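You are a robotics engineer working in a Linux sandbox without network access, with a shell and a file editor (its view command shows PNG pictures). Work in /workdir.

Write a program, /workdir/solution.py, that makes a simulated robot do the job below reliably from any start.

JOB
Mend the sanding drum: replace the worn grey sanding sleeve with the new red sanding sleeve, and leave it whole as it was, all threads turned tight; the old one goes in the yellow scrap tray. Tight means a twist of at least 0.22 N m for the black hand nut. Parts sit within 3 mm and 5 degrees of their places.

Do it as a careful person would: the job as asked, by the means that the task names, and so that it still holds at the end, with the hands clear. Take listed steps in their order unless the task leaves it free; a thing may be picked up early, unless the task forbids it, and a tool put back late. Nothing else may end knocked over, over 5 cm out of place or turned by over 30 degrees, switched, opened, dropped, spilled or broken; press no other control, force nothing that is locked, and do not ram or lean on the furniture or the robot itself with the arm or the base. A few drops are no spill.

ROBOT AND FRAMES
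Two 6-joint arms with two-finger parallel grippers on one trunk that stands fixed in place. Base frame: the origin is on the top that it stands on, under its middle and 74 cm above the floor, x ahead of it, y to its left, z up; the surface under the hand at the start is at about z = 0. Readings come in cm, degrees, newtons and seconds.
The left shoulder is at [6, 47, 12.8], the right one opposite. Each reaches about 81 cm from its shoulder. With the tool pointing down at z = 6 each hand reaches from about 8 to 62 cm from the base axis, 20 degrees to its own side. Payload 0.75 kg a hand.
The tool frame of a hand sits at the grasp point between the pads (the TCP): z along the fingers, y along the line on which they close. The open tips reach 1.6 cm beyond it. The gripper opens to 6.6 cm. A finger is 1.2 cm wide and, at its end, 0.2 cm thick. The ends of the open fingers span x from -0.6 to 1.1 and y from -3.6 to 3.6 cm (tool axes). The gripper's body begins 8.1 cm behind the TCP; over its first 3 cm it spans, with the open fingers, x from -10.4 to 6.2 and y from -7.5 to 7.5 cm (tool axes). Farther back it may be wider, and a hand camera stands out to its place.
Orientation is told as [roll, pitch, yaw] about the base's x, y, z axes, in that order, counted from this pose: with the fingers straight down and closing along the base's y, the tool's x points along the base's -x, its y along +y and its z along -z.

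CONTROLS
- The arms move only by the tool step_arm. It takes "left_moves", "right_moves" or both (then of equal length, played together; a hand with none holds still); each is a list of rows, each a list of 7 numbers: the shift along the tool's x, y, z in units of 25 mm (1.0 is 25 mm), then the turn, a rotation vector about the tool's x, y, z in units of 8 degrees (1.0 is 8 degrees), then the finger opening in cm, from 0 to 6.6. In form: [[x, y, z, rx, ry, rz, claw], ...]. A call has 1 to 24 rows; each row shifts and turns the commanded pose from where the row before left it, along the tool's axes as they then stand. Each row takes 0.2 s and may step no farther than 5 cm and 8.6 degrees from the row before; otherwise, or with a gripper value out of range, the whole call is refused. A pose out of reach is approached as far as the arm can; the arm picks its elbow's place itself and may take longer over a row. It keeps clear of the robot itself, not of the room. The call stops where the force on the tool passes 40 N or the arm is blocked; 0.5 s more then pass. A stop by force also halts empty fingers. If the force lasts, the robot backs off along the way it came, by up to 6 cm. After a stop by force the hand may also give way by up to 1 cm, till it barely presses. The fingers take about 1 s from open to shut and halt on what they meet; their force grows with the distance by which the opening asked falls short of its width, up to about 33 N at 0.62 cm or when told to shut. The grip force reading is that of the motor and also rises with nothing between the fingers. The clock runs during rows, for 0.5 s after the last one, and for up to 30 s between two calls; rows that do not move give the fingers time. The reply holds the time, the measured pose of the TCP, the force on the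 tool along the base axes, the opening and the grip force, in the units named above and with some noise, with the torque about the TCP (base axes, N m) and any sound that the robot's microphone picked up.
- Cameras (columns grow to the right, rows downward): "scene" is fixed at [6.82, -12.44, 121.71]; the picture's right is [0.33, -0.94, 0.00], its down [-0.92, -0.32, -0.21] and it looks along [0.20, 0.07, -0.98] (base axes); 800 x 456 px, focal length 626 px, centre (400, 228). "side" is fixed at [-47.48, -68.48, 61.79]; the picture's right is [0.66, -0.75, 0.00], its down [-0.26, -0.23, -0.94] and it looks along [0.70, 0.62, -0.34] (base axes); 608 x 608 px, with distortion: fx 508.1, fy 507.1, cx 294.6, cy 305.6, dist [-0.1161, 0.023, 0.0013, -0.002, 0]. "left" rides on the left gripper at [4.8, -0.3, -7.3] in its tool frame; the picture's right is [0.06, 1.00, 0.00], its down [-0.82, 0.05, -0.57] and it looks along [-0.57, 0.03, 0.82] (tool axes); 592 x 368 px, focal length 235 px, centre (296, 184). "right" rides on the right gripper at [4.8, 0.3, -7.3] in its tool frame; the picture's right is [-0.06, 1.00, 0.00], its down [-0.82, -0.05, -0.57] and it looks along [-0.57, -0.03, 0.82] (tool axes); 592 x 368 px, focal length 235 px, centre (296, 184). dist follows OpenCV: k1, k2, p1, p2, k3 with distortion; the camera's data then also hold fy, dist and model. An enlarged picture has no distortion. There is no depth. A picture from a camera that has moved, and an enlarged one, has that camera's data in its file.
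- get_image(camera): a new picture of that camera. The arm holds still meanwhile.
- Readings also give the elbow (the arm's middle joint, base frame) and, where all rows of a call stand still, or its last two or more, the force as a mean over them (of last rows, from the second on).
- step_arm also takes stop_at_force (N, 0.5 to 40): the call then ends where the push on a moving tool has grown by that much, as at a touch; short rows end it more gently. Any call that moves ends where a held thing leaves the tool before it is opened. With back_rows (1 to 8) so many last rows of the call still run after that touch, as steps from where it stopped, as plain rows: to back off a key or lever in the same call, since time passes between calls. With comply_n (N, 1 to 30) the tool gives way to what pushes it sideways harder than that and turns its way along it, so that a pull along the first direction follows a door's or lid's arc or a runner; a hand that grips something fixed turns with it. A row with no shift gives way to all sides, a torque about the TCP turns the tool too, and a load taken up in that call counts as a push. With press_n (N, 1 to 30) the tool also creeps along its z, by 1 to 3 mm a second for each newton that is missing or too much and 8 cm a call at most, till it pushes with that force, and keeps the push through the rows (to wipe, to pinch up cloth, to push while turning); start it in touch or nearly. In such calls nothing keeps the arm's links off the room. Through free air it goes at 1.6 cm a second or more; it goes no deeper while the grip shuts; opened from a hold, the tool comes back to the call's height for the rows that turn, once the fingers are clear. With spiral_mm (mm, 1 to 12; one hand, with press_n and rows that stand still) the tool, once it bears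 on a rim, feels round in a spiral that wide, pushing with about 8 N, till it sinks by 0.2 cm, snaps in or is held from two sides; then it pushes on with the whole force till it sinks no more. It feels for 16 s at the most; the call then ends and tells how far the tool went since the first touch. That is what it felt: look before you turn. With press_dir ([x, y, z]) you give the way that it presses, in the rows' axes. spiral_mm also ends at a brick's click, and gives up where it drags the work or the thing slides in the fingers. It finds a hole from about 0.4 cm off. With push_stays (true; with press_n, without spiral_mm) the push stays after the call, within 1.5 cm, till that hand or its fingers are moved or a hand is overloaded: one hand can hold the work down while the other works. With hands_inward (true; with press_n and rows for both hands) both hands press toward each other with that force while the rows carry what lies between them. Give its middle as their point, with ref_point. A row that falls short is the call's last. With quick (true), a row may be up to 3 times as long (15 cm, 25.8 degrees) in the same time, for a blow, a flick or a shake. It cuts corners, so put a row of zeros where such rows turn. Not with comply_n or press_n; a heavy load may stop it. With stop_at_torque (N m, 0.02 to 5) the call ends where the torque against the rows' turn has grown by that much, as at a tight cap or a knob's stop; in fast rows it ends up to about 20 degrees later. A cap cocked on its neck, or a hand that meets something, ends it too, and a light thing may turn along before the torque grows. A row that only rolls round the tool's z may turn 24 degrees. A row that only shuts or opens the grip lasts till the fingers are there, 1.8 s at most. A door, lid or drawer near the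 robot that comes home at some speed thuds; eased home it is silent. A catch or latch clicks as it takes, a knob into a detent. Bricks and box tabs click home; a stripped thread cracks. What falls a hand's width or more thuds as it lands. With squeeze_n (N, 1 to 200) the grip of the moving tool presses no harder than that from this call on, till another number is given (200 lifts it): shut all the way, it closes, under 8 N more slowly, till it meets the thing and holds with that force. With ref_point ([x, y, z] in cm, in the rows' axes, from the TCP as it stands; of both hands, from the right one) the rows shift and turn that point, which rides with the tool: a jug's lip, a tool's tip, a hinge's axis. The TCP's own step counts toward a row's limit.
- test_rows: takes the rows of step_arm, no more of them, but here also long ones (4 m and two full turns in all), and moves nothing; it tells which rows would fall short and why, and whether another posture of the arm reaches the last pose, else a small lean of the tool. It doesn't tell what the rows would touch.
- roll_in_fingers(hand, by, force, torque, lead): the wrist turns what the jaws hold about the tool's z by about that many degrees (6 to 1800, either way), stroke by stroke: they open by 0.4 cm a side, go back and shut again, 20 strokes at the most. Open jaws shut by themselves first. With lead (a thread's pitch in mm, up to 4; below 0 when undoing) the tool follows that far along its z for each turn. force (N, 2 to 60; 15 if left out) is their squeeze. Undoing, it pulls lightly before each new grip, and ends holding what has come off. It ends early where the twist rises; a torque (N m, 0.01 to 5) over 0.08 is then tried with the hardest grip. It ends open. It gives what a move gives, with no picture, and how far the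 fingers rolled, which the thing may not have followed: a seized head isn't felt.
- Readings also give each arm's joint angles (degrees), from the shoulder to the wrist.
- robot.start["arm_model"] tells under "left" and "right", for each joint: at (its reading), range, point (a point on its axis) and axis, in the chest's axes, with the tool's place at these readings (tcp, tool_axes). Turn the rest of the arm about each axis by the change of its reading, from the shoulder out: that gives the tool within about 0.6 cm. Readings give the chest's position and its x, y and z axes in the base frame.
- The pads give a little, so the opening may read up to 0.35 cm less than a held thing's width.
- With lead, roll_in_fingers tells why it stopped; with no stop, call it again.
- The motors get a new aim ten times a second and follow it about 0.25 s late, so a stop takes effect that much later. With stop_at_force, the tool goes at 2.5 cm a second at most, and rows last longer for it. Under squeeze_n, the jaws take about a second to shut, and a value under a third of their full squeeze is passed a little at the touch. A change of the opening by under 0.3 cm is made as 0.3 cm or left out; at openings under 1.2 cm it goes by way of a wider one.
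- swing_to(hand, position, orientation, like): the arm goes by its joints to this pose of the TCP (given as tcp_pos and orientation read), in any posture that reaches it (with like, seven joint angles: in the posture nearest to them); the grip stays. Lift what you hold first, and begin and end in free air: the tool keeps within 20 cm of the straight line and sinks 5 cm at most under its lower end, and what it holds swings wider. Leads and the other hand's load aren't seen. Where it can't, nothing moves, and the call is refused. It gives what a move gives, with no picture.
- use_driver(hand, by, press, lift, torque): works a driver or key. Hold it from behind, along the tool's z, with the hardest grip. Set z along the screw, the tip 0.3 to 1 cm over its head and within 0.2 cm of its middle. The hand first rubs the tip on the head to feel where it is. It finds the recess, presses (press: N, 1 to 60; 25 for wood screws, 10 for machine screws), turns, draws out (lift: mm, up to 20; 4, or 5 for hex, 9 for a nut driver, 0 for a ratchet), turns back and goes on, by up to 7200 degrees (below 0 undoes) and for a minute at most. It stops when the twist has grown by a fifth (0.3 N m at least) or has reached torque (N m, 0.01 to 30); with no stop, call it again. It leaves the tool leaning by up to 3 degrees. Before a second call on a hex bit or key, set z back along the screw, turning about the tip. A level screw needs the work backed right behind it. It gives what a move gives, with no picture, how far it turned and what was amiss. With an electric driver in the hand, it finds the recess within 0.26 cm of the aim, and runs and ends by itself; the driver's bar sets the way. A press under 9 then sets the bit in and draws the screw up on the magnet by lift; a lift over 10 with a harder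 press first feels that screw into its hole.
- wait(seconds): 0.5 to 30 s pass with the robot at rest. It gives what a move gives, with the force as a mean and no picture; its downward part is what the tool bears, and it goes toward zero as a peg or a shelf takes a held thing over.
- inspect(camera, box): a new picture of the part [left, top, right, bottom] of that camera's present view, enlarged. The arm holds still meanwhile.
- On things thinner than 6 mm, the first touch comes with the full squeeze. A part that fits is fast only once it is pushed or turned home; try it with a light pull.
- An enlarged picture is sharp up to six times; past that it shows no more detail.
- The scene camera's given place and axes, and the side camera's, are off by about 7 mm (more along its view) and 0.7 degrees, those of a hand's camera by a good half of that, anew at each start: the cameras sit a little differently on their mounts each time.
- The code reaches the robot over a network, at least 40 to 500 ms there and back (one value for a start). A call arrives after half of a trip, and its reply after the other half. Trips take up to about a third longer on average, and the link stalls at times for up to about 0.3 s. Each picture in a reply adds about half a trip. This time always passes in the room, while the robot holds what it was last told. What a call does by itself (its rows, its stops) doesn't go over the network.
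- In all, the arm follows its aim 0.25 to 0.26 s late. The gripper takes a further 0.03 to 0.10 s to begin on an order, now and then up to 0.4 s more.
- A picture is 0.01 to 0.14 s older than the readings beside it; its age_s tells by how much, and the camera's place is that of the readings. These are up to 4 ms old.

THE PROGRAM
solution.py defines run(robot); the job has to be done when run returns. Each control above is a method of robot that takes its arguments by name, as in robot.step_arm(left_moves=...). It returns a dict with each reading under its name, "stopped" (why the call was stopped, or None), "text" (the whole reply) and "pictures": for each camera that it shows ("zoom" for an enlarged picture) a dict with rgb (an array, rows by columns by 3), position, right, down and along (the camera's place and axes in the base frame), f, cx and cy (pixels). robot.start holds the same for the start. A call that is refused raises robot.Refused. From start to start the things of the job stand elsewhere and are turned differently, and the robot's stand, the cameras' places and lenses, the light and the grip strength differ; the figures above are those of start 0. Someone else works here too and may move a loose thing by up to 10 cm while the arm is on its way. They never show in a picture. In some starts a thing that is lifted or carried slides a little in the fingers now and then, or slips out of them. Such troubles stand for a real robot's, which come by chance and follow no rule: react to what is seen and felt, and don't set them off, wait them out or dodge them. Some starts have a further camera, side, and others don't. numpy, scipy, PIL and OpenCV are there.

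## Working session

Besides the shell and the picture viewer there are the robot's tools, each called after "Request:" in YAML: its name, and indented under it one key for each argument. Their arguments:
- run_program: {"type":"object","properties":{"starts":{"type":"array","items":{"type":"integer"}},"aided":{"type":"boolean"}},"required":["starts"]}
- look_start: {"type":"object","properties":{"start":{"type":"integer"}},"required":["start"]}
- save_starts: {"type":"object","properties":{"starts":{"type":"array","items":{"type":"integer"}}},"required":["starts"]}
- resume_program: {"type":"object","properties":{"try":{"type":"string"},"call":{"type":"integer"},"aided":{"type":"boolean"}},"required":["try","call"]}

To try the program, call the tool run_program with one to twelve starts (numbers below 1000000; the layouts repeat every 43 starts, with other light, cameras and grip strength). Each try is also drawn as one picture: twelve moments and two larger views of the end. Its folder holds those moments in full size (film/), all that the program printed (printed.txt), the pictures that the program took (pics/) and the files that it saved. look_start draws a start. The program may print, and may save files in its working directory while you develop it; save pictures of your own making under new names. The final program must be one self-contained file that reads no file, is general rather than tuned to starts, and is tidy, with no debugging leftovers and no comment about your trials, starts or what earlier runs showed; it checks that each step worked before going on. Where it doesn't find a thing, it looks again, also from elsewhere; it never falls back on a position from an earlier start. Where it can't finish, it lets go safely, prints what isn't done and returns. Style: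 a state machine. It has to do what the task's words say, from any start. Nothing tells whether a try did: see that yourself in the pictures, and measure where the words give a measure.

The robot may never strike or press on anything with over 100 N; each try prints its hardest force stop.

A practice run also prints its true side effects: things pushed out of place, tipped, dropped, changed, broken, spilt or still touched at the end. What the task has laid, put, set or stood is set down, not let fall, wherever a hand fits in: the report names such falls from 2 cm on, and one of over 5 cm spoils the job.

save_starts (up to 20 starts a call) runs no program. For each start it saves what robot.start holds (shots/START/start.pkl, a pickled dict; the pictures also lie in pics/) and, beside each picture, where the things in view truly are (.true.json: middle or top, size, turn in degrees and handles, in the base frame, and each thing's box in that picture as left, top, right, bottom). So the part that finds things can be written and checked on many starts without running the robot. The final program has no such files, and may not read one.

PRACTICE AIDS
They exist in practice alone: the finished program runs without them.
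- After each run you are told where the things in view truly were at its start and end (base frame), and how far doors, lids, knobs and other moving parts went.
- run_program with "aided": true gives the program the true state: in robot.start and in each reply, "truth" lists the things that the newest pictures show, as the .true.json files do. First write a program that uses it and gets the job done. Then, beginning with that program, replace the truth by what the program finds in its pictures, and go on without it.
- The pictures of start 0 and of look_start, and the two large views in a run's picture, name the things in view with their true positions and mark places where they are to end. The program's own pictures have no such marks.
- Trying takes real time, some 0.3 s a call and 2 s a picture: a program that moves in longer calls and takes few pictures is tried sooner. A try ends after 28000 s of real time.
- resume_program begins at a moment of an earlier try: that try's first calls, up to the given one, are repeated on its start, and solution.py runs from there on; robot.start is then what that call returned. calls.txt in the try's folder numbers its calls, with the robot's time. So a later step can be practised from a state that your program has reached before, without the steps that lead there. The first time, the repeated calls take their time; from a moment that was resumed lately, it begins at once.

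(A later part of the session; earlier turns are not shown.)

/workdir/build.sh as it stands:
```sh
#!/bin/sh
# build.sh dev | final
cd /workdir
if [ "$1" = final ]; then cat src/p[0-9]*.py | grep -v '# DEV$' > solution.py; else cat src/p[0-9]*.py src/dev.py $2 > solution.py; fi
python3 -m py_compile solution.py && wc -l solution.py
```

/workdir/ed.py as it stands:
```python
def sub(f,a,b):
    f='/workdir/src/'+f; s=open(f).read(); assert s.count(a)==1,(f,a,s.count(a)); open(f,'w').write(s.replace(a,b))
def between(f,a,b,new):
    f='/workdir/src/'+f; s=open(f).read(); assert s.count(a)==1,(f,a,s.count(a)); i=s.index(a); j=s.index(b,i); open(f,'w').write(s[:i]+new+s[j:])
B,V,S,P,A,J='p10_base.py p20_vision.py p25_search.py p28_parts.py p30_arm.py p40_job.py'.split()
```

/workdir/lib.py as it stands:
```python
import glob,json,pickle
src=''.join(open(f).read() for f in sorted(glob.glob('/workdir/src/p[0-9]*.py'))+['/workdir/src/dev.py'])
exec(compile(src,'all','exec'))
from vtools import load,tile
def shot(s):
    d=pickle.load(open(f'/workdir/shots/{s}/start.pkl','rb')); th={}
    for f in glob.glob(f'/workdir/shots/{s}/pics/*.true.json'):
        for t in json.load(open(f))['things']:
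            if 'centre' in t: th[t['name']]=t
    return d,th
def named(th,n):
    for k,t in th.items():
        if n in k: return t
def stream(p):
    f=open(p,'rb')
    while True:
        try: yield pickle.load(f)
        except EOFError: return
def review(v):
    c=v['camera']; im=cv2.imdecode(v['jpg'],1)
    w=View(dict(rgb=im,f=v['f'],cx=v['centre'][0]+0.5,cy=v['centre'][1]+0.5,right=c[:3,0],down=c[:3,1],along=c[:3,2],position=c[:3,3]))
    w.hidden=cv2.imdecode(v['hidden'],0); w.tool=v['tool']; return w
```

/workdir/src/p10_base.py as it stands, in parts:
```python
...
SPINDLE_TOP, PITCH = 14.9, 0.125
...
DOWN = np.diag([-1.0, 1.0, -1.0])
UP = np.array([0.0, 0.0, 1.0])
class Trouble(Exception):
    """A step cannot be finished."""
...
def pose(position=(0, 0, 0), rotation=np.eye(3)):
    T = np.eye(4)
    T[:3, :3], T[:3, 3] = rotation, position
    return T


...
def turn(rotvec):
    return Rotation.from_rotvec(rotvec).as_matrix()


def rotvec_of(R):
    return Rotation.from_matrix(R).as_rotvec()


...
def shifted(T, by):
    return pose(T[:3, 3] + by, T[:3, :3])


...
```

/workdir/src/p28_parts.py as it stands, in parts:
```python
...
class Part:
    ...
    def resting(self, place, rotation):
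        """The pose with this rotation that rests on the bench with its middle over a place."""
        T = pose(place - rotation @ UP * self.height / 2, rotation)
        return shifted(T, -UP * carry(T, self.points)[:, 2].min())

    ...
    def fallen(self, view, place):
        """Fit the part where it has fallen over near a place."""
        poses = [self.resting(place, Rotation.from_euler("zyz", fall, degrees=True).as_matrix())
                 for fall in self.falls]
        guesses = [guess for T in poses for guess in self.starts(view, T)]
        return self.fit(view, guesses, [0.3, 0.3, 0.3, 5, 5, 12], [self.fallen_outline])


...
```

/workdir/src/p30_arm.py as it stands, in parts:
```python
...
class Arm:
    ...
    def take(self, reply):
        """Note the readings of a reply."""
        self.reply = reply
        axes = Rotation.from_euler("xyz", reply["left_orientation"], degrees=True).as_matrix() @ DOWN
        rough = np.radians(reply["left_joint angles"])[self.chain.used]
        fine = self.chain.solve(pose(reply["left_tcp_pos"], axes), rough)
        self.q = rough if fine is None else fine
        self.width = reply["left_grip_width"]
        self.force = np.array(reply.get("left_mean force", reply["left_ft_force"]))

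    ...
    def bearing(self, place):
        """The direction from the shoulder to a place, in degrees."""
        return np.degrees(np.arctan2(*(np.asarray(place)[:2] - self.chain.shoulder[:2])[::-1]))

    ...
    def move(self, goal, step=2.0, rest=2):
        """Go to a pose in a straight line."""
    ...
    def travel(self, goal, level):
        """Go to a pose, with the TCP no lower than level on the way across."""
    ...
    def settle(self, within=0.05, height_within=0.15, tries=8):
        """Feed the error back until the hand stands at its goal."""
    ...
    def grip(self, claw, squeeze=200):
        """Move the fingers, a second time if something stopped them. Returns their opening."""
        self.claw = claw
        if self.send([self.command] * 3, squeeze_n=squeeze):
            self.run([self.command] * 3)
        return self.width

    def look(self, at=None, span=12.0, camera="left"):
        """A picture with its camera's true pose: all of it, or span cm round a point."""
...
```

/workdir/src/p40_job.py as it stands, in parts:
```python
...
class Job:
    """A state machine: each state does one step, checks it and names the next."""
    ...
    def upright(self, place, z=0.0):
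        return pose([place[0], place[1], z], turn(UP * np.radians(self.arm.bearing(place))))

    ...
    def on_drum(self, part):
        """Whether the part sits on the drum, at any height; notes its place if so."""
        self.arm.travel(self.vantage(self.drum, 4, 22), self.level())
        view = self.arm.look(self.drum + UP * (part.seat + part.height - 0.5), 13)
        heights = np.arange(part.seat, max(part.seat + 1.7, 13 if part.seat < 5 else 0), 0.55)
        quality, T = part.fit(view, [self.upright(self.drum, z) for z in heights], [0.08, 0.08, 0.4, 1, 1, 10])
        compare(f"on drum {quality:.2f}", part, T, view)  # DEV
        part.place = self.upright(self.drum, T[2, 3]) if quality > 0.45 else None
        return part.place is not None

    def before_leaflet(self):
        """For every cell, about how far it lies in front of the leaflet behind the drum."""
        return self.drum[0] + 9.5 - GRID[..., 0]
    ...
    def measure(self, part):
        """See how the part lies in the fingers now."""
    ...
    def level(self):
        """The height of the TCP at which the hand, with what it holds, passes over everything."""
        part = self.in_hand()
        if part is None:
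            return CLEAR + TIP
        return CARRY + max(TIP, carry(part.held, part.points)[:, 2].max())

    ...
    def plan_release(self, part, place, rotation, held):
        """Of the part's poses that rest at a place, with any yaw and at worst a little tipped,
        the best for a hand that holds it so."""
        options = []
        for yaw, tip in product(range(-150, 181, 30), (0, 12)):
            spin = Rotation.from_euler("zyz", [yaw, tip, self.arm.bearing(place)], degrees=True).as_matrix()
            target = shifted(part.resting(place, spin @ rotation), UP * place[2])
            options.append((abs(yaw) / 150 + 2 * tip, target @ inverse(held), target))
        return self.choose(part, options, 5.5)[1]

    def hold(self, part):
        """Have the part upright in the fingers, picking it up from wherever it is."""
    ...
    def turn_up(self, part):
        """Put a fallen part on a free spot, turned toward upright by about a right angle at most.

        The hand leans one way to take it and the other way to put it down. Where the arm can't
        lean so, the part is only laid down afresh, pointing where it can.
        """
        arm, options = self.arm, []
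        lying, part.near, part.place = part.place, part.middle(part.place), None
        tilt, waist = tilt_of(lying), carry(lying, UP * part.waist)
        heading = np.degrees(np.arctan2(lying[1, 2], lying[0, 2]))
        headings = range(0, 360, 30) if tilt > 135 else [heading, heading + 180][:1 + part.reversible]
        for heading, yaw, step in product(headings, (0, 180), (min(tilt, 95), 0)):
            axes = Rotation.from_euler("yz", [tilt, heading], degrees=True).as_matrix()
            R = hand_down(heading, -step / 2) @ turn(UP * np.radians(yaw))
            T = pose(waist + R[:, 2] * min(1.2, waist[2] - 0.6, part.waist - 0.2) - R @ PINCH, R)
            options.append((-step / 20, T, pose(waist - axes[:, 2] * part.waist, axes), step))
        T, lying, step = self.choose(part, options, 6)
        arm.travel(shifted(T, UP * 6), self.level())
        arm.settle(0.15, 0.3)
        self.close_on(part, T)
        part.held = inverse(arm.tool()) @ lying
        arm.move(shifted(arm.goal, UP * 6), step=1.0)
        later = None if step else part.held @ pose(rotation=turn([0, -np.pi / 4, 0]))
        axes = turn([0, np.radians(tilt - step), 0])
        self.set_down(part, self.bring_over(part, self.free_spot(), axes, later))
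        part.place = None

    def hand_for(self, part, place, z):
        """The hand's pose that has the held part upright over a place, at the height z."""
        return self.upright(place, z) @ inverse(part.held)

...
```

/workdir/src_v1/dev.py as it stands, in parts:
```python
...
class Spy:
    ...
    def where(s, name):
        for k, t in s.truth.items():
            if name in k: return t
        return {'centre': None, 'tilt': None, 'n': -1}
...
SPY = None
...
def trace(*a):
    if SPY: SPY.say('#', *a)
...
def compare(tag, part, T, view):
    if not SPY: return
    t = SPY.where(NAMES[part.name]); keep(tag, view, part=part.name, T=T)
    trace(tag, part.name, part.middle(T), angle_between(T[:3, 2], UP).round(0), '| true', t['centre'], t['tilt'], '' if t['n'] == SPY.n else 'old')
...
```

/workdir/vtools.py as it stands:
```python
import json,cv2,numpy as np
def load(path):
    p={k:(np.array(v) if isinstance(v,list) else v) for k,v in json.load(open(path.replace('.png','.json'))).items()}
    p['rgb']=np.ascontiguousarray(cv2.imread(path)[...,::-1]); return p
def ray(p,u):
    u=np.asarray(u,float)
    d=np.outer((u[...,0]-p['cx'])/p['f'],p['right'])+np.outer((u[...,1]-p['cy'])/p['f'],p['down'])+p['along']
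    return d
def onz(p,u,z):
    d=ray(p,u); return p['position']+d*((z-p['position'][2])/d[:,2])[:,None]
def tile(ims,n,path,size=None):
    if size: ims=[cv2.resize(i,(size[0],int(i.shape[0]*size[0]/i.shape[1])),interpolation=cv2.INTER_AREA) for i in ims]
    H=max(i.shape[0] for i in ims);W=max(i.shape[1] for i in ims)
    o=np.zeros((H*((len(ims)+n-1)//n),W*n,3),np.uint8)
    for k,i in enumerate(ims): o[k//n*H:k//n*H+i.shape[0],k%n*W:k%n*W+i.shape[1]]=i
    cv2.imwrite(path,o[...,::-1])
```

```bash
cd /workdir && python3 - <<'E'
from ed import *
between(J,'''        heights = np.arange(part.seat, max(''','''        compare(f"on drum''','''        heights = np.arange(part.seat, max(part.seat + 1.7, 13 if part.seat < 5 else 0), 0.55)
        guesses = [self.upright(self.drum, z) for z in heights]
        quality, T = part.fit(view, guesses, [0.08, 0.08, 0.4, 1, 1, 10])
        if quality < 0.45 and part is self.flange:
            guesses = [pose(self.drum + UP * (SPINDLE_TOP - down), turned("yz", 20, heading))
                       for down in (0.7, 1.4) for heading in range(0, 360, 45)]
            quality, T = part.fit(view, guesses, [0.2, 0.2, 0.4, 6, 6, 10])
''')
sub(J,'"""Whether the part sits on the drum, at any height; notes its place if so."""','"""Whether the part is on the drum, at any height or cocked; notes its place if so."""')
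sub(B,'''def rotvec_of(R):''','''def turned(axes, *degrees):
    """The rotation by these angles about the named axes of the base, one after the other."""
    return Rotation.from_euler(axes, degrees, degrees=True).as_matrix()


def rotvec_of(R):''')
sub(J,'Rotation.from_euler("zyz", [yaw, tip, self.arm.bearing(place)], degrees=True).as_matrix()','turned("zyz", yaw, tip, self.arm.bearing(place))')
sub(J,'Rotation.from_euler("yz", [tilt, heading], degrees=True).as_matrix()','turned("yz", tilt, heading)')
sub(P,'''        poses = [self.resting(place, Rotation.from_euler("zyz", fall, degrees=True).as_matrix())
                 for fall in self.falls]''','''        poses = [self.resting(place, turned("zyz", *fall)) for fall in self.falls]''')
sub(A,'Rotation.from_euler("xyz", reply["left_orientation"], degrees=True).as_matrix() @ DOWN','turned("xyz", *reply["left_orientation"]) @ DOWN')
E
grep -n "from_euler" src/p*.py
cat > src/dev_perch.py <<'E'

# lets the flange go just above the spindle, a little off, to practise the recovery
_fit = Job.fit
def fit(self, part, entry, slack):
    if part is not self.flange or getattr(self, 'perched', 0) >= 2: return _fit(self, part, entry, slack)
    rng = np.random.default_rng(int(time.time() * 1000) % 100000)
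    self.perched = getattr(self, 'perched', 0) + 1
    arm = self.arm
    self.hold(part)
    aim = self.drum + rng.uniform(0.1, 0.3) * turn(UP * rng.uniform(0, 6.28))[0]
    arm.travel(self.hand_for(part, aim, SPINDLE_TOP + 3), self.level())
    self.measure(part)
    arm.move(self.hand_for(part, aim, SPINDLE_TOP + 0.5), step=0.7); arm.settle(0.08, 0.2)
    arm.grip(5.8); arm.move(shifted(arm.goal, UP * 3)); arm.grip(0)
    arm.look(camera='scene'); t = SPY.where('flange'); trace('TROUBLE perch', (aim - self.drum)[:2], t['centre'], t['tilt'])
    raise Trouble('let go on purpose')
Job.fit = fit
E
./build.sh dev src/dev_perch.py
```

```text
src/p10_base.py:56:    return Rotation.from_euler(axes, degrees, degrees=True).as_matrix()
1636 solution.py
```

Request:
run_program:
  starts: [150,152,153,154]
  aided: true

```text
start 150: the program ran to its end; ended at 846 s after 518 calls; force stops 0; side effects: none; picture: runs/030_start150/film.png
truly, at the start (base frame, cm): new red sanding sleeve middle [25.9, 5.9, 3.8], turned 69.0 degrees; aluminium drum flange middle [30.8, 19.7, 12.7], turned -90.0 degrees; black hand nut middle [30.8, 19.7, 15.0], turned -90.0 degrees; worn grey sanding sleeve middle [30.8, 19.7, 8.4], turned -90.0 degrees; yellow scrap tray top [23.7, 35.7, 0.4], turned -87.0 degrees; leaflet middle [50.9, 36.1, 13.3], turned -89.0 degrees; yellow scrap tray middle [23.7, 35.7, 1.8], turned -87.0 degrees; leaflet middle [54.2, -39.8, 13.3], turned -90.0 degrees; cork backing block middle [21.8, -16.8, 1.5], turned -90.0 degrees
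truly, at the end (base frame, cm): new red sanding sleeve middle [30.8, 19.8, 8.4], turned 147.0 degrees; aluminium drum flange middle [30.8, 19.7, 12.7], turned 26.0 degrees; black hand nut middle [30.8, 19.7, 14.9], turned 166.0 degrees; worn grey sanding sleeve middle [25.5, 34.6, 4.2], turned -78.0 degrees; yellow scrap tray top [23.7, 35.7, 0.4], turned -87.0 degrees; yellow scrap tray middle [23.7, 35.7, 1.8], turned -87.0 degrees; leaflet middle [50.9, 36.1, 13.3], turned -89.0 degrees; leaflet middle [54.2, -39.8, 13.3], turned -90.0 degrees; cork backing block middle [21.8, -16.8, 1.5], turned -90.0 degrees
park_flange: the arm stopped: stopped in row 3 (left hand): the held thing left the tool; the commanded pose is now the measured one
fit_new_sleeve: the new sleeve isn't as it was
fit_flange: let go on purpose
fit_flange: let go on purpose
The drum has its new sleeve, the nut is tight and the old sleeve is in the tray.

start 152: the program ran to its end; ended at 1027 s after 497 calls; force stops 0; side effects: none; picture: runs/030_start152/film.png
truly, at the start (base frame, cm): new red sanding sleeve middle [34.9, -1.0, 3.8], turned 124.0 degrees; aluminium drum flange middle [30.8, 14.7, 12.7], turned -90.0 degrees; black hand nut middle [30.8, 14.7, 15.0], turned -90.0 degrees; worn grey sanding sleeve middle [30.8, 14.7, 8.4], turned -90.0 degrees; yellow scrap tray top [30.4, 35.6, 0.4], turned -59.0 degrees; leaflet middle [54.2, -44.8, 13.3], turned -90.0 degrees; yellow scrap tray middle [30.4, 35.6, 1.8], turned -59.0 degrees; cork backing block middle [21.8, -21.8, 1.5], turned -90.0 degrees; leaflet middle [54.7, 12.9, 13.3], turned -89.0 degrees; turned cherry bowl middle [34.8, -16.3, 2.8], turned -90.0 degrees
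truly, at the end (base frame, cm): new red sanding sleeve middle [30.7, 14.7, 8.3], turned 132.0 degrees; aluminium drum flange middle [30.9, 14.7, 12.7], turned -103.0 degrees; black hand nut middle [30.8, 14.7, 14.9], turned 134.0 degrees; worn grey sanding sleeve middle [29.8, 36.8, 4.2], turned -65.0 degrees; yellow scrap tray top [29.6, 37.4, 0.4], turned -63.0 degrees; yellow scrap tray middle [29.6, 37.4, 1.8], turned -63.0 degrees; leaflet middle [54.2, -44.8, 13.3], turned -90.0 degrees; cork backing block middle [21.8, -21.8, 1.5], turned -90.0 degrees; leaflet middle [54.7, 12.9, 13.3], turned -89.0 degrees; turned cherry bowl middle [34.8, -16.3, 2.8], turned -90.0 degrees
fit_flange: let go on purpose
fit_flange: let go on purpose
The drum has its new sleeve, the nut is tight and the old sleeve is in the tray.

start 153: the program ran to its end; ended at 843 s after 510 calls; force stops 0; side effects: none; picture: runs/030_start153/film.png
truly, at the start (base frame, cm): new red sanding sleeve middle [43.7, 3.1, 3.8], turned -166.0 degrees; aluminium drum flange middle [35.8, 19.7, 12.7], turned -90.0 degrees; black hand nut middle [35.8, 19.7, 15.0], turned -90.0 degrees; worn grey sanding sleeve middle [35.8, 19.7, 8.4], turned -90.0 degrees; yellow scrap tray top [30.8, 39.3, 0.4], turned -80.0 degrees; yellow scrap tray middle [30.8, 39.3, 1.8], turned -80.0 degrees; leaflet middle [55.8, 34.8, 13.3], turned -93.0 degrees; leaflet middle [59.2, -39.8, 13.3], turned -90.0 degrees; cork backing block middle [26.8, -16.8, 1.5], turned -90.0 degrees
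truly, at the end (base frame, cm): new red sanding sleeve middle [35.8, 19.8, 8.3], turned -161.0 degrees; aluminium drum flange middle [35.9, 19.7, 12.7], turned -81.0 degrees; black hand nut middle [35.8, 19.7, 14.9], turned 87.0 degrees; worn grey sanding sleeve middle [30.5, 38.7, 4.2], turned -62.0 degrees; yellow scrap tray top [30.8, 39.3, 0.4], turned -80.0 degrees; yellow scrap tray middle [30.8, 39.3, 1.8], turned -80.0 degrees; leaflet middle [55.8, 34.8, 13.3], turned -93.0 degrees; leaflet middle [59.2, -39.8, 13.3], turned -90.0 degrees; cork backing block middle [26.8, -16.8, 1.5], turned -90.0 degrees
fit_flange: let go on purpose
fit_flange: let go on purpose
fit_nut: the nut isn't as it was
The drum has its new sleeve, the nut is tight and the old sleeve is in the tray.

start 154: the program ran to its end; ended at 882 s after 543 calls; force stops 0; side effects: none; picture: runs/030_start154/film.png
truly, at the start (base frame, cm): new red sanding sleeve middle [36.8, 7.8, 3.8], turned 155.0 degrees; aluminium drum flange middle [30.8, 14.7, 12.7], turned -90.0 degrees; black hand nut middle [30.8, 14.7, 15.0], turned -90.0 degrees; worn grey sanding sleeve middle [30.8, 14.7, 8.4], turned -90.0 degrees; yellow scrap tray top [17.2, 30.0, 0.4], turned -74.0 degrees; yellow scrap tray middle [17.2, 30.0, 1.8], turned -74.0 degrees; leaflet middle [54.2, -44.8, 13.3], turned -90.0 degrees; leaflet middle [52.9, 14.7, 13.3], turned -86.0 degrees; cork backing block middle [21.8, -21.8, 1.5], turned -90.0 degrees; turned cherry bowl middle [34.8, -16.3, 2.8], turned -90.0 degrees
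truly, at the end (base frame, cm): new red sanding sleeve middle [30.7, 14.7, 8.4], turned -57.0 degrees; aluminium drum flange middle [30.8, 14.7, 12.7], turned -150.0 degrees; black hand nut middle [30.8, 14.7, 14.9], turned 139.0 degrees; worn grey sanding sleeve middle [18.4, 28.2, 4.2], turned -95.0 degrees; yellow scrap tray top [17.1, 30.0, 0.4], turned -74.0 degrees; yellow scrap tray middle [17.1, 30.0, 1.8], turned -74.0 degrees; leaflet middle [54.2, -44.8, 13.3], turned -90.0 degrees; cork backing block middle [21.8, -21.8, 1.5], turned -90.0 degrees; leaflet middle [52.9, 14.7, 13.3], turned -86.0 degrees; turned cherry bowl middle [34.8, -16.3, 2.8], turned -90.0 degrees
fit_flange: let go on purpose
fit_flange: let go on purpose
The drum has its new sleeve, the nut is tight and the old sleeve is in the tray.
```

```bash
cd /workdir && python3 stats.py 030 | cut -c1-700; grep -n "^# \(tray\|below\|put\|state\|plan\)" runs/030_start152/trace.txt | cut -c1-140
```

```text
150 !110 'stopped in row 3 (left hand): the held thing left the tool; the commanded pose is now the measured one']; TROUBLE park_flange the arm stopped: stopped in row 3 (left hand): the held thing left the tool; the commanded; LOST flange [31.41 20.09 13.94]; slide worn sleeve -0.35 2deg; TROUBLE fit_new_sleeve the new sleeve isn't as it was; TROUBLE perch [-0.1  -0.17] [30.8, 19.6, 12.7] 0; TROUBLE fit_flange let go on purpose; LOST flange [31.31 19.93 19.16]; TROUBLE perch [ 0.08 -0.07] [30.8, 19.7, 12.7] 0; TROUBLE fit_flange let go on purpose; LOST flange [31.57 19.99 18.66]; slide nut -0.49 -0deg
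152 slide nut 0.3 0deg; TROUBLE perch [-0.16  0.06] [30.8, 14.7, 12.7] 0; TROUBLE fit_flange let go on purpose; LOST flange [31.49 15.01 19.19]; TROUBLE perch [0.01 0.24] [35.1, 28.3, 0.6] 180; TROUBLE fit_flange let go on purpose; LOST flange [31.45 15.13 18.85]
153 slide worn sleeve -0.38 0deg; TROUBLE perch [-0.15 -0.12] [35.8, 19.6, 12.7] 0; TROUBLE fit_flange let go on purpose; LOST flange [35.79 19.72 18.78]; TROUBLE perch [-0.15  0.09] [35.8, 19.7, 12.7] 0; TROUBLE fit_flange let go on purpose; LOST flange [35.74 19.81 18.87]; TROUBLE fit_nut the nut isn't as it was
154 TROUBLE perch [0.07 0.07] [30.8, 14.7, 12.7] 0; TROUBLE fit_flange let go on purpose; LOST flange [30.47 13.94 19.07]; !343 'heard: thud']; TROUBLE perch [-0.18 -0.  ] [25.1, -0.8, 0.6] 180; TROUBLE fit_flange let go on purpose; LOST flange [30.26 13.86 18.5 ]
('held', 'flange') 40 q low [(0.62, '152'), (0.71, '152'), (0.75, '152'), (0.78, '152'), (0.79, '150')] med 0.83 maxerr [0.76 0.91 0.29] 154 tilt 179.0
('held', 'new sleeve') 16 q low [(0.8, '153'), (0.82, '153'), (0.83, '154'), (0.85, '154'), (0.86, '153')] med 0.87 maxerr [0.8  0.96 0.12] 154 tilt 0.0
('held', 'nut') 24 q low [(0.95, '153'), (0.96, '150'), (0.96, '152'), (0.96, '153'), (0.96, '154')] med 1.0 maxerr [0.76 0.95 0.15] 154 tilt 1.0
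('held', 'worn sleeve') 8 q low [(0.67, '150'), (0.69, '150'), (0.69, '154'), (0.7, '154'), (0.85, '152')] med 0.77 maxerr [0.8  0.99 0.21] 154 tilt 3.0
('on', 'flange') 17 q low [(0.25, '154'), (0.29, '152'), (0.74, '153'), (0.81, '152'), (0.81, '153')] med 0.83 maxerr [0.78 0.95 0.18] 154 tilt 180.0
('on', 'new sleeve') 4 q low [(0.86, '150'), (0.9, '153'), (0.92, '154'), (0.95, '152')] med 0.91 maxerr [0.81 0.98 0.16] 154 tilt 0.0
('on', 'nut') 16 q low [(0.86, '154'), (0.96, '150'), (0.96, '153'), (0.98, '150'), (0.98, '150')] med 1.0 maxerr [0.78 0.97 0.11] 154 tilt 0.0
('on', 'worn sleeve') 4 q low [(0.88, '150'), (0.88, '153'), (0.89, '154'), (0.92, '152')] med 0.88 maxerr [0.79 0.91 0.1 ] 154 tilt 0.0
('sight', 'flange') 14 q low [(0.04, '154'), (0.23, '154'), (0.29, '154'), (0.32, '154'), (0.75, '152')] med 0.81 maxerr [0.78 0.91 0.15] 154 tilt 180.0
('sight', 'new sleeve') 23 q low [(0.0, '150'), (0.01, '150'), (0.03, '150'), (0.03, '150'), (0.04, '150')] med 0.8 maxerr [0.9  1.05 0.14] 154 tilt 0.0
('sight', 'nut') 7 q low [(0.05, '153'), (0.54, '153'), (0.84, '152'), (0.86, '154'), (0.87, '150')] med 0.86 maxerr [0.61 0.7  0.07] 154 tilt 0.0
1:# state find_drum
46:# state unscrew_nut
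104:# state park_nut
105:# plan nut 0.0 3.9 [ 71.   9. 120.   1.  52.  -0.]
126:# put 0.1042513136259644
129:# state park_flange
134:# plan flange 0.0 9.6 [51. 12. 91.  1. 78. -0.]
180:# plan flange 0.0 3.9 [72. 30. 88.  1. 63. -0.]
205:# put 0.19635824252088163
208:# state scrap_old_sleeve
212:# tray 0.9097616 [31.  35.8  0. ] [30.4, 35.6, 1.8]
216:# plan worn sleeve 0.0 7.4 [51. 14. 96.  1. 72. -0.]
276:# plan worn sleeve 0.0 6.1 [ 24.  -5. 131.   1.  56.  -0.]
283:# below [(np.float32(0.39211), array([31., 36.,  0.]))] [31.  35.8  0. ]
302:# put -0.10496396876962333
308:# tray 0.55412143 [31.  35.8  0. ] [30.4, 35.6, 1.8]
311:# state fit_new_sleeve
320:# plan new sleeve 0.0 2.4 [58. 49. 45.  1. 87. -0.]
425:# state fit_flange
426:# plan flange 0.0 4.1 [72. 30. 87.  1. 64. -0.]
465:# state fit_flange
470:# plan flange 0.0 9.5 [51. 12. 91.  1. 78. -0.]
521:# state fit_flange
532:# plan flange 0.2 0.1 [ 32.  12. 118.   1.  52. -30.]
608:# state fit_nut
609:# plan nut 0.0 3.7 [ 71.   9. 118.   1.  54.  -0.]
678:# state screw_nut_down
738:# state tighten_nut
747:# state inspect_work
754:# tray 0.5583092 [30.2 37.8  0. ] [29.6, 37.4, 1.8]
```

```bash
cd /workdir && cat > t_fl.py <<'E'
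from lib import *
ims=[]
for d in ('runs/030_start152','runs/030_start154'):
    got=collections={}
    for v in stream(d+'/views.pkl'):
        if v['tag'].startswith(('held','sight')) and v.get('part')=='flange' and float(v['tag'].split()[1])>0.7:
            t=named(v['truth'],'flange'); got[(v['tag'].split()[0],t['tilt']>90)]=review(v).rgb
    for k in sorted(got): print(d,k); ims.append(got[k])
tile(ims,4,'viz/a.png',size=(450,))
E
python3 t_fl.py
```

```text
runs/030_start152 ('held', False)
runs/030_start152 ('held', True)
runs/030_start152 ('sight', False)
runs/030_start152 ('sight', True)
runs/030_start154 ('held', False)
runs/030_start154 ('held', True)
runs/030_start154 ('sight', False)
runs/030_start154 ('sight', True)
```

View /workdir/viz/a.png

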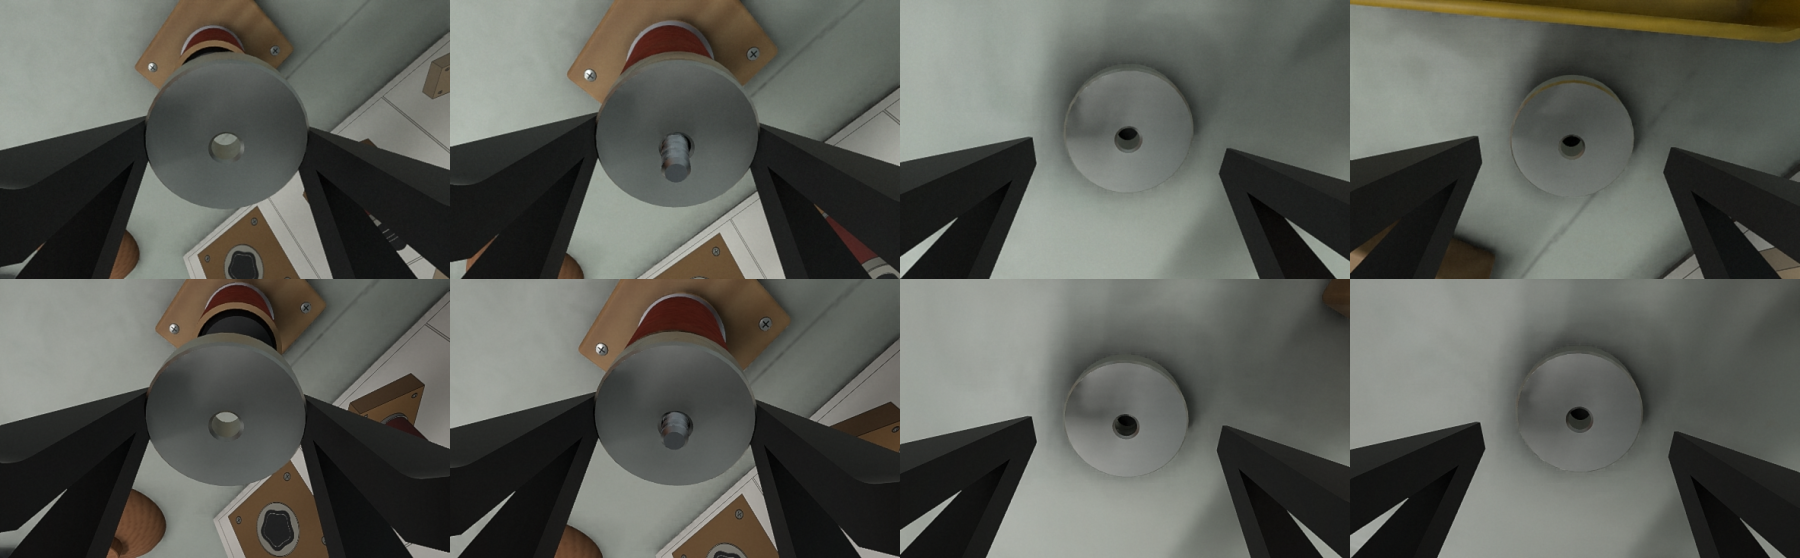

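```bash
cd /workdir && cat > t_jump.py <<'E'
import sys,re,glob,numpy as np,collections
for run in sys.argv[1:]:
    J=collections.defaultdict(list)
    for d in glob.glob(f'runs/{run}_start*'):
        L=open(d+'/trace.txt').read().split('\n'); last=None; pend=None
        for l in L:
            m=re.match(r'\d+ step_arm.*? t[\d.]+ (\[.*?\])',l)
            if m:
                p=np.array(eval(m.group(1)))
                if pend: J[pend].append(p-last); pend=None
                last=p
            m=re.match(r'# fit (.*) \S+$',l)
            if m: pend=m.group(1)
    for k,v in J.items():
        v=np.array(v); s=np.hypot(v[:,0],v[:,1]); print(run,k,len(v),'side med/max',np.median(s).round(2),s.max().round(2),'z',v[:,2].min().round(2),v[:,2].max().round(2))
E
python3 t_jump.py 029 030; ./build.sh dev
```

```text
029 new sleeve 13 side med/max 0.05 0.27 z -0.43 0.01
029 flange 13 side med/max 0.03 0.95 z -0.98 0.05
029 nut 11 side med/max 0.16 0.4 z -0.45 0.02
030 new sleeve 4 side med/max 0.04 0.09 z 0.0 0.03
030 flange 4 side med/max 0.01 0.1 z -0.01 0.08
030 nut 4 side med/max 0.07 0.08 z -0.11 0.13
1619 solution.py
```

Request:
run_program:
  starts: [155,156,157,158,159,160,161,162,163,164,165,166]
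  aided: true

```text
start 155: the program ran to its end; ended at 790 s after 422 calls; force stops 0; side effects: none; picture: runs/031_start155/film.png
truly, at the start (base frame, cm): new red sanding sleeve middle [31.3, 1.6, 3.8], turned 49.0 degrees; aluminium drum flange middle [30.8, 14.7, 12.7], turned -90.0 degrees; black hand nut middle [30.8, 14.7, 15.0], turned -90.0 degrees; worn grey sanding sleeve middle [30.8, 14.7, 8.4], turned -90.0 degrees; yellow scrap tray top [30.1, 30.1, 0.4], turned -72.0 degrees; yellow scrap tray middle [30.1, 30.1, 1.8], turned -72.0 degrees; leaflet middle [54.2, -44.8, 13.3], turned -90.0 degrees; leaflet middle [50.4, 14.9, 13.3], turned -89.0 degrees; cork backing block middle [21.8, -21.8, 1.5], turned -90.0 degrees; turned cherry bowl middle [34.8, -16.3, 2.8], turned -90.0 degrees
truly, at the end (base frame, cm): new red sanding sleeve middle [30.9, 14.6, 8.3], turned 52.0 degrees; aluminium drum flange middle [30.8, 14.8, 12.7], turned -89.0 degrees; black hand nut middle [30.8, 14.7, 14.9], turned 145.0 degrees; worn grey sanding sleeve middle [30.2, 30.1, 4.2], turned -74.0 degrees; yellow scrap tray middle [30.1, 30.1, 1.8], turned -72.0 degrees; leaflet middle [54.2, -44.8, 13.3], turned -90.0 degrees; leaflet middle [50.4, 14.9, 13.3], turned -89.0 degrees; cork backing block middle [21.8, -21.8, 1.5], turned -90.0 degrees; turned cherry bowl middle [34.8, -16.3, 2.8], turned -90.0 degrees
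fit_new_sleeve: the new sleeve isn't as it was
The drum has its new sleeve, the nut is tight and the old sleeve is in the tray.

start 156: the program ran to its end; ended at 923 s after 484 calls; force stops 0; side effects: none; picture: runs/031_start156/film.png
truly, at the start (base frame, cm): new red sanding sleeve middle [19.0, 9.6, 3.8], turned -85.0 degrees; aluminium drum flange middle [40.8, 14.7, 12.7], turned -90.0 degrees; black hand nut middle [40.8, 14.7, 15.0], turned -90.0 degrees; worn grey sanding sleeve middle [40.8, 14.7, 8.4], turned -90.0 degrees; yellow scrap tray top [34.4, 31.2, 0.4], turned -117.0 degrees; yellow scrap tray middle [34.4, 31.2, 1.8], turned -117.0 degrees; leaflet middle [56.6, 21.7, 13.3], turned -90.0 degrees; cork backing block middle [31.8, -21.8, 1.5], turned -90.0 degrees; leaflet middle [64.2, -44.8, 13.3], turned -90.0 degrees
truly, at the end (base frame, cm): new red sanding sleeve middle [40.8, 14.6, 8.3], turned -58.0 degrees; aluminium drum flange middle [40.8, 14.7, 12.7], turned -83.0 degrees; black hand nut middle [40.8, 14.7, 14.9], turned 91.0 degrees; worn grey sanding sleeve middle [34.4, 31.2, 4.2], turned -76.0 degrees; yellow scrap tray middle [34.4, 31.2, 1.8], turned -117.0 degrees; leaflet middle [56.6, 21.7, 13.3], turned -90.0 degrees; cork backing block middle [31.8, -21.8, 1.5], turned -90.0 degrees; leaflet middle [64.2, -44.8, 13.3], turned -90.0 degrees
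The drum has its new sleeve, the nut is tight and the old sleeve is in the tray.

start 157: the program ran to its end; ended at 790 s after 425 calls; force stops 0; side effects: none; picture: runs/031_start157/film.png
truly, at the start (base frame, cm): new red sanding sleeve middle [13.3, 6.1, 3.8], turned -105.0 degrees; aluminium drum flange middle [30.8, 14.7, 12.7], turned -90.0 degrees; black hand nut middle [30.8, 14.7, 15.0], turned -90.0 degrees; worn grey sanding sleeve middle [30.8, 14.7, 8.4], turned -90.0 degrees; yellow scrap tray top [28.5, 34.4, 0.4], turned -105.0 degrees; yellow scrap tray middle [28.5, 34.4, 1.8], turned -105.0 degrees; leaflet middle [54.2, -44.8, 13.3], turned -90.0 degrees; leaflet middle [49.5, 23.6, 13.3], turned -90.0 degrees; cork backing block middle [21.8, -21.8, 1.5], turned -90.0 degrees; turned cherry bowl middle [34.8, -16.3, 2.8], turned -90.0 degrees
truly, at the end (base frame, cm): new red sanding sleeve middle [30.9, 14.7, 8.3], turned -137.0 degrees; aluminium drum flange middle [30.8, 14.8, 12.7], turned -88.0 degrees; black hand nut middle [30.8, 14.7, 14.9], turned 142.0 degrees; worn grey sanding sleeve middle [28.6, 34.7, 4.2], turned -68.0 degrees; yellow scrap tray top [28.5, 34.4, 0.4], turned -105.0 degrees; yellow scrap tray middle [28.5, 34.4, 1.8], turned -105.0 degrees; leaflet middle [49.5, 23.6, 13.3], turned -90.0 degrees; leaflet middle [54.2, -44.8, 13.3], turned -90.0 degrees; cork backing block middle [21.8, -21.8, 1.5], turned -90.0 degrees; turned cherry bowl middle [34.8, -16.3, 2.8], turned -90.0 degrees
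fit_flange: the flange isn't as it was
The drum has its new sleeve, the nut is tight and the old sleeve is in the tray.

start 158: the program ran to its end; ended at 780 s after 445 calls; force stops 0; side effects: none; picture: runs/031_start158/film.png
truly, at the start (base frame, cm): new red sanding sleeve middle [33.5, 1.0, 3.8], turned -7.0 degrees; aluminium drum flange middle [35.8, 14.7, 12.7], turned -90.0 degrees; black hand nut middle [35.8, 14.7, 15.0], turned -90.0 degrees; worn grey sanding sleeve middle [35.8, 14.7, 8.4], turned -90.0 degrees; yellow scrap tray top [19.7, 18.6, 0.4], turned -74.0 degrees; leaflet middle [53.6, 30.1, 13.3], turned -82.0 degrees; leaflet middle [59.2, -44.8, 13.3], turned -90.0 degrees; yellow scrap tray middle [19.7, 18.6, 1.8], turned -74.0 degrees; cork backing block middle [26.8, -21.8, 1.5], turned -90.0 degrees; turned cherry bowl middle [39.8, -16.3, 2.8], turned -90.0 degrees
truly, at the end (base frame, cm): new red sanding sleeve middle [35.7, 14.7, 8.3], turned 4.0 degrees; aluminium drum flange middle [35.7, 14.6, 12.7], turned 96.0 degrees; black hand nut middle [35.8, 14.7, 14.9], turned 148.0 degrees; worn grey sanding sleeve middle [19.6, 18.7, 4.2], turned -109.0 degrees; yellow scrap tray middle [19.7, 18.5, 1.8], turned -74.0 degrees; leaflet middle [59.2, -44.8, 13.3], turned -90.0 degrees; cork backing block middle [26.8, -21.8, 1.5], turned -90.0 degrees; leaflet middle [53.6, 30.1, 13.3], turned -82.0 degrees; turned cherry bowl middle [39.8, -16.3, 2.8], turned -90.0 degrees
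fit_nut: the nut isn't as it was
The drum has its new sleeve, the nut is tight and the old sleeve is in the tray.

start 159: the program ran to its end; ended at 803 s after 439 calls; force stops 0; side effects: none; picture: runs/031_start159/film.png
truly, at the start (base frame, cm): new red sanding sleeve middle [33.6, -2.8, 3.8], turned 111.0 degrees; aluminium drum flange middle [35.8, 14.7, 12.7], turned -90.0 degrees; black hand nut middle [35.8, 14.7, 15.0], turned -90.0 degrees; worn grey sanding sleeve middle [35.8, 14.7, 8.4], turned -90.0 degrees; yellow scrap tray top [30.4, 31.4, 0.4], turned -110.0 degrees; yellow scrap tray middle [30.4, 31.4, 1.8], turned -110.0 degrees; leaflet middle [58.3, 26.1, 13.3], turned -91.0 degrees; leaflet middle [59.2, -44.8, 13.3], turned -90.0 degrees; cork backing block middle [26.8, -21.8, 1.5], turned -90.0 degrees; turned cherry bowl middle [39.8, -16.3, 2.8], turned -90.0 degrees
truly, at the end (base frame, cm): new red sanding sleeve middle [35.7, 14.7, 8.3], turned -146.0 degrees; aluminium drum flange middle [35.8, 14.8, 12.7], turned -84.0 degrees; black hand nut middle [35.8, 14.7, 14.9], turned 137.0 degrees; worn grey sanding sleeve middle [30.3, 31.4, 4.2], turned -76.0 degrees; yellow scrap tray top [30.4, 31.4, 0.4], turned -111.0 degrees; yellow scrap tray middle [30.4, 31.4, 1.8], turned -111.0 degrees; leaflet middle [59.2, -44.8, 13.3], turned -90.0 degrees; leaflet middle [58.3, 26.1, 13.3], turned -91.0 degrees; cork backing block middle [26.8, -21.8, 1.5], turned -90.0 degrees; turned cherry bowl middle [39.8, -16.3, 2.8], turned -90.0 degrees
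The drum has its new sleeve, the nut is tight and the old sleeve is in the tray.

start 160: the program ran to its end; ended at 702 s after 430 calls; force stops 0; side effects: none; picture: runs/031_start160/film.png
truly, at the start (base frame, cm): new red sanding sleeve middle [33.3, 5.6, 3.8], turned -58.0 degrees; aluminium drum flange middle [25.8, 19.7, 12.7], turned -90.0 degrees; black hand nut middle [25.8, 19.7, 15.0], turned -90.0 degrees; worn grey sanding sleeve middle [25.8, 19.7, 8.4], turned -90.0 degrees; yellow scrap tray top [24.5, 33.5, 0.4], turned -80.0 degrees; leaflet middle [49.2, -39.8, 13.3], turned -90.0 degrees; leaflet middle [49.1, 27.2, 13.3], turned -88.0 degrees; yellow scrap tray middle [24.5, 33.5, 1.8], turned -80.0 degrees
truly, at the end (base frame, cm): new red sanding sleeve middle [25.9, 19.7, 8.4], turned -56.0 degrees; aluminium drum flange middle [25.9, 19.7, 12.7], turned -90.0 degrees; black hand nut middle [25.8, 19.7, 14.9], turned 150.0 degrees; worn grey sanding sleeve middle [25.6, 33.0, 4.2], turned -72.0 degrees; yellow scrap tray top [24.6, 33.5, 0.4], turned -80.0 degrees; yellow scrap tray middle [24.6, 33.5, 1.8], turned -80.0 degrees; leaflet middle [49.2, -39.8, 13.3], turned -90.0 degrees; leaflet middle [49.1, 27.2, 13.3], turned -88.0 degrees
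fit_nut: the nut isn't as it was
The drum has its new sleeve, the nut is tight and the old sleeve is in the tray.

start 161: the program ran to its end; ended at 859 s after 428 calls; force stops 0; side effects: none; picture: runs/031_start161/film.png
truly, at the start (base frame, cm): new red sanding sleeve middle [24.4, 2.7, 3.8], turned 149.0 degrees; aluminium drum flange middle [30.8, 14.7, 12.7], turned -90.0 degrees; black hand nut middle [30.8, 14.7, 15.0], turned -90.0 degrees; worn grey sanding sleeve middle [30.8, 14.7, 8.4], turned -90.0 degrees; yellow scrap tray top [21.5, 32.6, 0.4], turned -100.0 degrees; leaflet middle [54.2, -44.8, 13.3], turned -90.0 degrees; yellow scrap tray middle [21.5, 32.6, 1.8], turned -100.0 degrees; cork backing block middle [21.8, -21.8, 1.5], turned -90.0 degrees; leaflet middle [51.1, 24.9, 13.3], turned -97.0 degrees; turned cherry bowl middle [34.8, -16.3, 2.8], turned -90.0 degrees
truly, at the end (base frame, cm): new red sanding sleeve middle [30.9, 14.7, 8.4], turned 166.0 degrees; aluminium drum flange middle [30.8, 14.7, 12.7], turned -88.0 degrees; black hand nut middle [30.8, 14.7, 14.9], turned 141.0 degrees; worn grey sanding sleeve middle [23.2, 30.9, 4.2], turned -84.0 degrees; yellow scrap tray top [21.5, 32.6, 0.4], turned -100.0 degrees; yellow scrap tray middle [21.5, 32.6, 1.8], turned -100.0 degrees; leaflet middle [54.2, -44.8, 13.3], turned -90.0 degrees; leaflet middle [51.1, 24.9, 13.3], turned -97.0 degrees; cork backing block middle [21.8, -21.8, 1.5], turned -90.0 degrees; turned cherry bowl middle [34.8, -16.3, 2.8], turned -90.0 degrees
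The drum has its new sleeve, the nut is tight and the old sleeve is in the tray.

start 162: the program ran to its end; ended at 691 s after 434 calls; force stops 0; side effects: none; picture: runs/031_start162/film.png
truly, at the start (base frame, cm): new red sanding sleeve middle [46.0, 4.1, 3.8], turned 19.0 degrees; aluminium drum flange middle [40.8, 19.7, 12.7], turned -90.0 degrees; black hand nut middle [40.8, 19.7, 15.0], turned -90.0 degrees; worn grey sanding sleeve middle [40.8, 19.7, 8.4], turned -90.0 degrees; yellow scrap tray top [35.1, 36.3, 0.4], turned -119.0 degrees; yellow scrap tray middle [35.1, 36.3, 1.8], turned -119.0 degrees; leaflet middle [64.2, -39.8, 13.3], turned -90.0 degrees; cork backing block middle [31.8, -16.8, 1.5], turned -90.0 degrees; leaflet middle [65.1, 20.9, 13.3], turned -90.0 degrees
truly, at the end (base frame, cm): new red sanding sleeve middle [40.7, 19.8, 8.4], turned 29.0 degrees; aluminium drum flange middle [40.8, 19.8, 12.7], turned -90.0 degrees; black hand nut middle [40.8, 19.7, 14.9], turned 140.0 degrees; worn grey sanding sleeve middle [35.2, 36.3, 4.2], turned -72.0 degrees; yellow scrap tray middle [35.1, 36.3, 1.8], turned -119.0 degrees; leaflet middle [64.2, -39.8, 13.3], turned -90.0 degrees; cork backing block middle [31.8, -16.8, 1.5], turned -90.0 degrees
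The drum has its new sleeve, the nut is tight and the old sleeve is in the tray.

start 163: the program ran to its end; ended at 725 s after 425 calls; force stops 0; side effects: none; picture: runs/031_start163/film.png
truly, at the start (base frame, cm): new red sanding sleeve middle [38.6, 11.2, 3.8], turned -87.0 degrees; aluminium drum flange middle [30.8, 14.7, 12.7], turned -90.0 degrees; black hand nut middle [30.8, 14.7, 15.0], turned -90.0 degrees; worn grey sanding sleeve middle [30.8, 14.7, 8.4], turned -90.0 degrees; yellow scrap tray top [18.2, 31.6, 0.4], turned -55.0 degrees; leaflet middle [54.2, -44.8, 13.3], turned -90.0 degrees; yellow scrap tray middle [18.2, 31.6, 1.8], turned -55.0 degrees; leaflet middle [53.8, 22.1, 13.3], turned -88.0 degrees; cork backing block middle [21.8, -21.8, 1.5], turned -90.0 degrees; turned cherry bowl middle [34.8, -16.3, 2.8], turned -90.0 degrees
truly, at the end (base frame, cm): new red sanding sleeve middle [30.9, 14.8, 8.3], turned 58.0 degrees; aluminium drum flange middle [30.9, 14.7, 12.7], turned 91.0 degrees; black hand nut middle [30.8, 14.7, 14.9], turned 153.0 degrees; worn grey sanding sleeve middle [19.8, 30.3, 4.2], turned -89.0 degrees; yellow scrap tray top [18.2, 31.6, 0.4], turned -55.0 degrees; yellow scrap tray middle [18.2, 31.6, 1.8], turned -55.0 degrees; leaflet middle [54.2, -44.8, 13.3], turned -90.0 degrees; leaflet middle [53.8, 22.1, 13.3], turned -88.0 degrees; cork backing block middle [21.8, -21.8, 1.5], turned -90.0 degrees; turned cherry bowl middle [34.8, -16.3, 2.8], turned -90.0 degrees
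The drum has its new sleeve, the nut is tight and the old sleeve is in the tray.

start 164: the program ran to its end; ended at 682 s after 428 calls; force stops 0; side effects: none; picture: runs/031_start164/film.png
truly, at the start (base frame, cm): new red sanding sleeve middle [32.8, 0.8, 3.8], turned 137.0 degrees; aluminium drum flange middle [30.8, 14.7, 12.7], turned -90.0 degrees; black hand nut middle [30.8, 14.7, 15.0], turned -90.0 degrees; worn grey sanding sleeve middle [30.8, 14.7, 8.4], turned -90.0 degrees; yellow scrap tray top [28.6, 35.6, 0.4], turned -112.0 degrees; yellow scrap tray middle [28.6, 35.6, 1.8], turned -112.0 degrees; leaflet middle [54.2, -44.8, 13.3], turned -90.0 degrees; leaflet middle [51.6, 19.7, 13.3], turned -87.0 degrees; cork backing block middle [21.8, -21.8, 1.5], turned -90.0 degrees; turned cherry bowl middle [34.8, -16.3, 2.8], turned -90.0 degrees
truly, at the end (base frame, cm): new red sanding sleeve middle [30.9, 14.8, 8.3], turned 144.0 degrees; aluminium drum flange middle [30.9, 14.7, 12.7], turned -88.0 degrees; black hand nut middle [30.8, 14.7, 14.9], turned 140.0 degrees; worn grey sanding sleeve middle [28.8, 35.6, 4.2], turned -64.0 degrees; yellow scrap tray top [28.6, 35.6, 0.4], turned -112.0 degrees; yellow scrap tray middle [28.6, 35.6, 1.8], turned -112.0 degrees; leaflet middle [54.2, -44.8, 13.3], turned -90.0 degrees; leaflet middle [51.6, 19.7, 13.3], turned -87.0 degrees; cork backing block middle [21.8, -21.8, 1.5], turned -90.0 degrees; turned cherry bowl middle [34.8, -16.3, 2.8], turned -90.0 degrees
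The drum has its new sleeve, the nut is tight and the old sleeve is in the tray.

start 165: the program ran to its end; ended at 767 s after 435 calls; force stops 0; side effects: none; picture: runs/031_start165/film.png
truly, at the start (base frame, cm): new red sanding sleeve middle [14.4, 0.6, 3.8], turned 111.0 degrees; aluminium drum flange middle [30.8, 14.7, 12.7], turned -90.0 degrees; black hand nut middle [30.8, 14.7, 15.0], turned -90.0 degrees; worn grey sanding sleeve middle [30.8, 14.7, 8.4], turned -90.0 degrees; yellow scrap tray top [34.3, 34.6, 0.4], turned -74.0 degrees; leaflet middle [54.2, -44.8, 13.3], turned -90.0 degrees; yellow scrap tray middle [34.3, 34.6, 1.8], turned -74.0 degrees; cork backing block middle [21.8, -21.8, 1.5], turned -90.0 degrees; turned cherry bowl middle [34.8, -16.3, 2.8], turned -90.0 degrees
truly, at the end (base frame, cm): new red sanding sleeve middle [30.8, 14.6, 8.4], turned 127.0 degrees; aluminium drum flange middle [30.8, 14.6, 12.7], turned 0.0 degrees; black hand nut middle [30.8, 14.7, 14.9], turned 136.0 degrees; worn grey sanding sleeve middle [34.3, 34.7, 4.2], turned -61.0 degrees; yellow scrap tray middle [34.4, 34.6, 1.8], turned -74.0 degrees; leaflet middle [54.2, -44.8, 13.3], turned -90.0 degrees; leaflet middle [55.0, 18.0, 13.3], turned -91.0 degrees; cork backing block middle [21.8, -21.8, 1.5], turned -90.0 degrees; turned cherry bowl middle [34.8, -16.3, 2.8], turned -90.0 degrees
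fit_new_sleeve: the new sleeve isn't as it was
The drum has its new sleeve, the nut is tight and the old sleeve is in the tray.

start 166: the program ran to its end; ended at 759 s after 449 calls; force stops 0; side effects: none; picture: runs/031_start166/film.png
truly, at the start (base frame, cm): new red sanding sleeve middle [32.1, 2.9, 3.8], turned -28.0 degrees; aluminium drum flange middle [30.8, 14.7, 12.7], turned -90.0 degrees; black hand nut middle [30.8, 14.7, 15.0], turned -90.0 degrees; worn grey sanding sleeve middle [30.8, 14.7, 8.4], turned -90.0 degrees; yellow scrap tray top [14.3, 28.0, 0.4], turned -83.0 degrees; leaflet middle [54.2, -44.8, 13.3], turned -90.0 degrees; leaflet middle [50.5, 32.7, 13.3], turned -80.0 degrees; yellow scrap tray middle [14.3, 28.0, 1.8], turned -83.0 degrees; cork backing block middle [21.8, -21.8, 1.5], turned -90.0 degrees; turned cherry bowl middle [34.8, -16.3, 2.8], turned -90.0 degrees
truly, at the end (base frame, cm): new red sanding sleeve middle [30.8, 14.6, 8.3], turned -21.0 degrees; aluminium drum flange middle [30.8, 14.6, 12.7], turned 126.0 degrees; black hand nut middle [30.8, 14.7, 14.9], turned 158.0 degrees; worn grey sanding sleeve middle [15.1, 25.8, 4.2], turned -110.0 degrees; yellow scrap tray middle [14.3, 28.0, 1.8], turned -83.0 degrees; leaflet middle [54.2, -44.8, 13.3], turned -90.0 degrees; cork backing block middle [21.8, -21.8, 1.5], turned -90.0 degrees; leaflet middle [50.5, 32.7, 13.3], turned -80.0 degrees; turned cherry bowl middle [34.8, -16.3, 2.8], turned -90.0 degrees
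park_flange: the arm stopped: stopped in row 3 (left hand): the held thing left the tool; the commanded pose is now the measured one
The drum has its new sleeve, the nut is tight and the old sleeve is in the tray.
```

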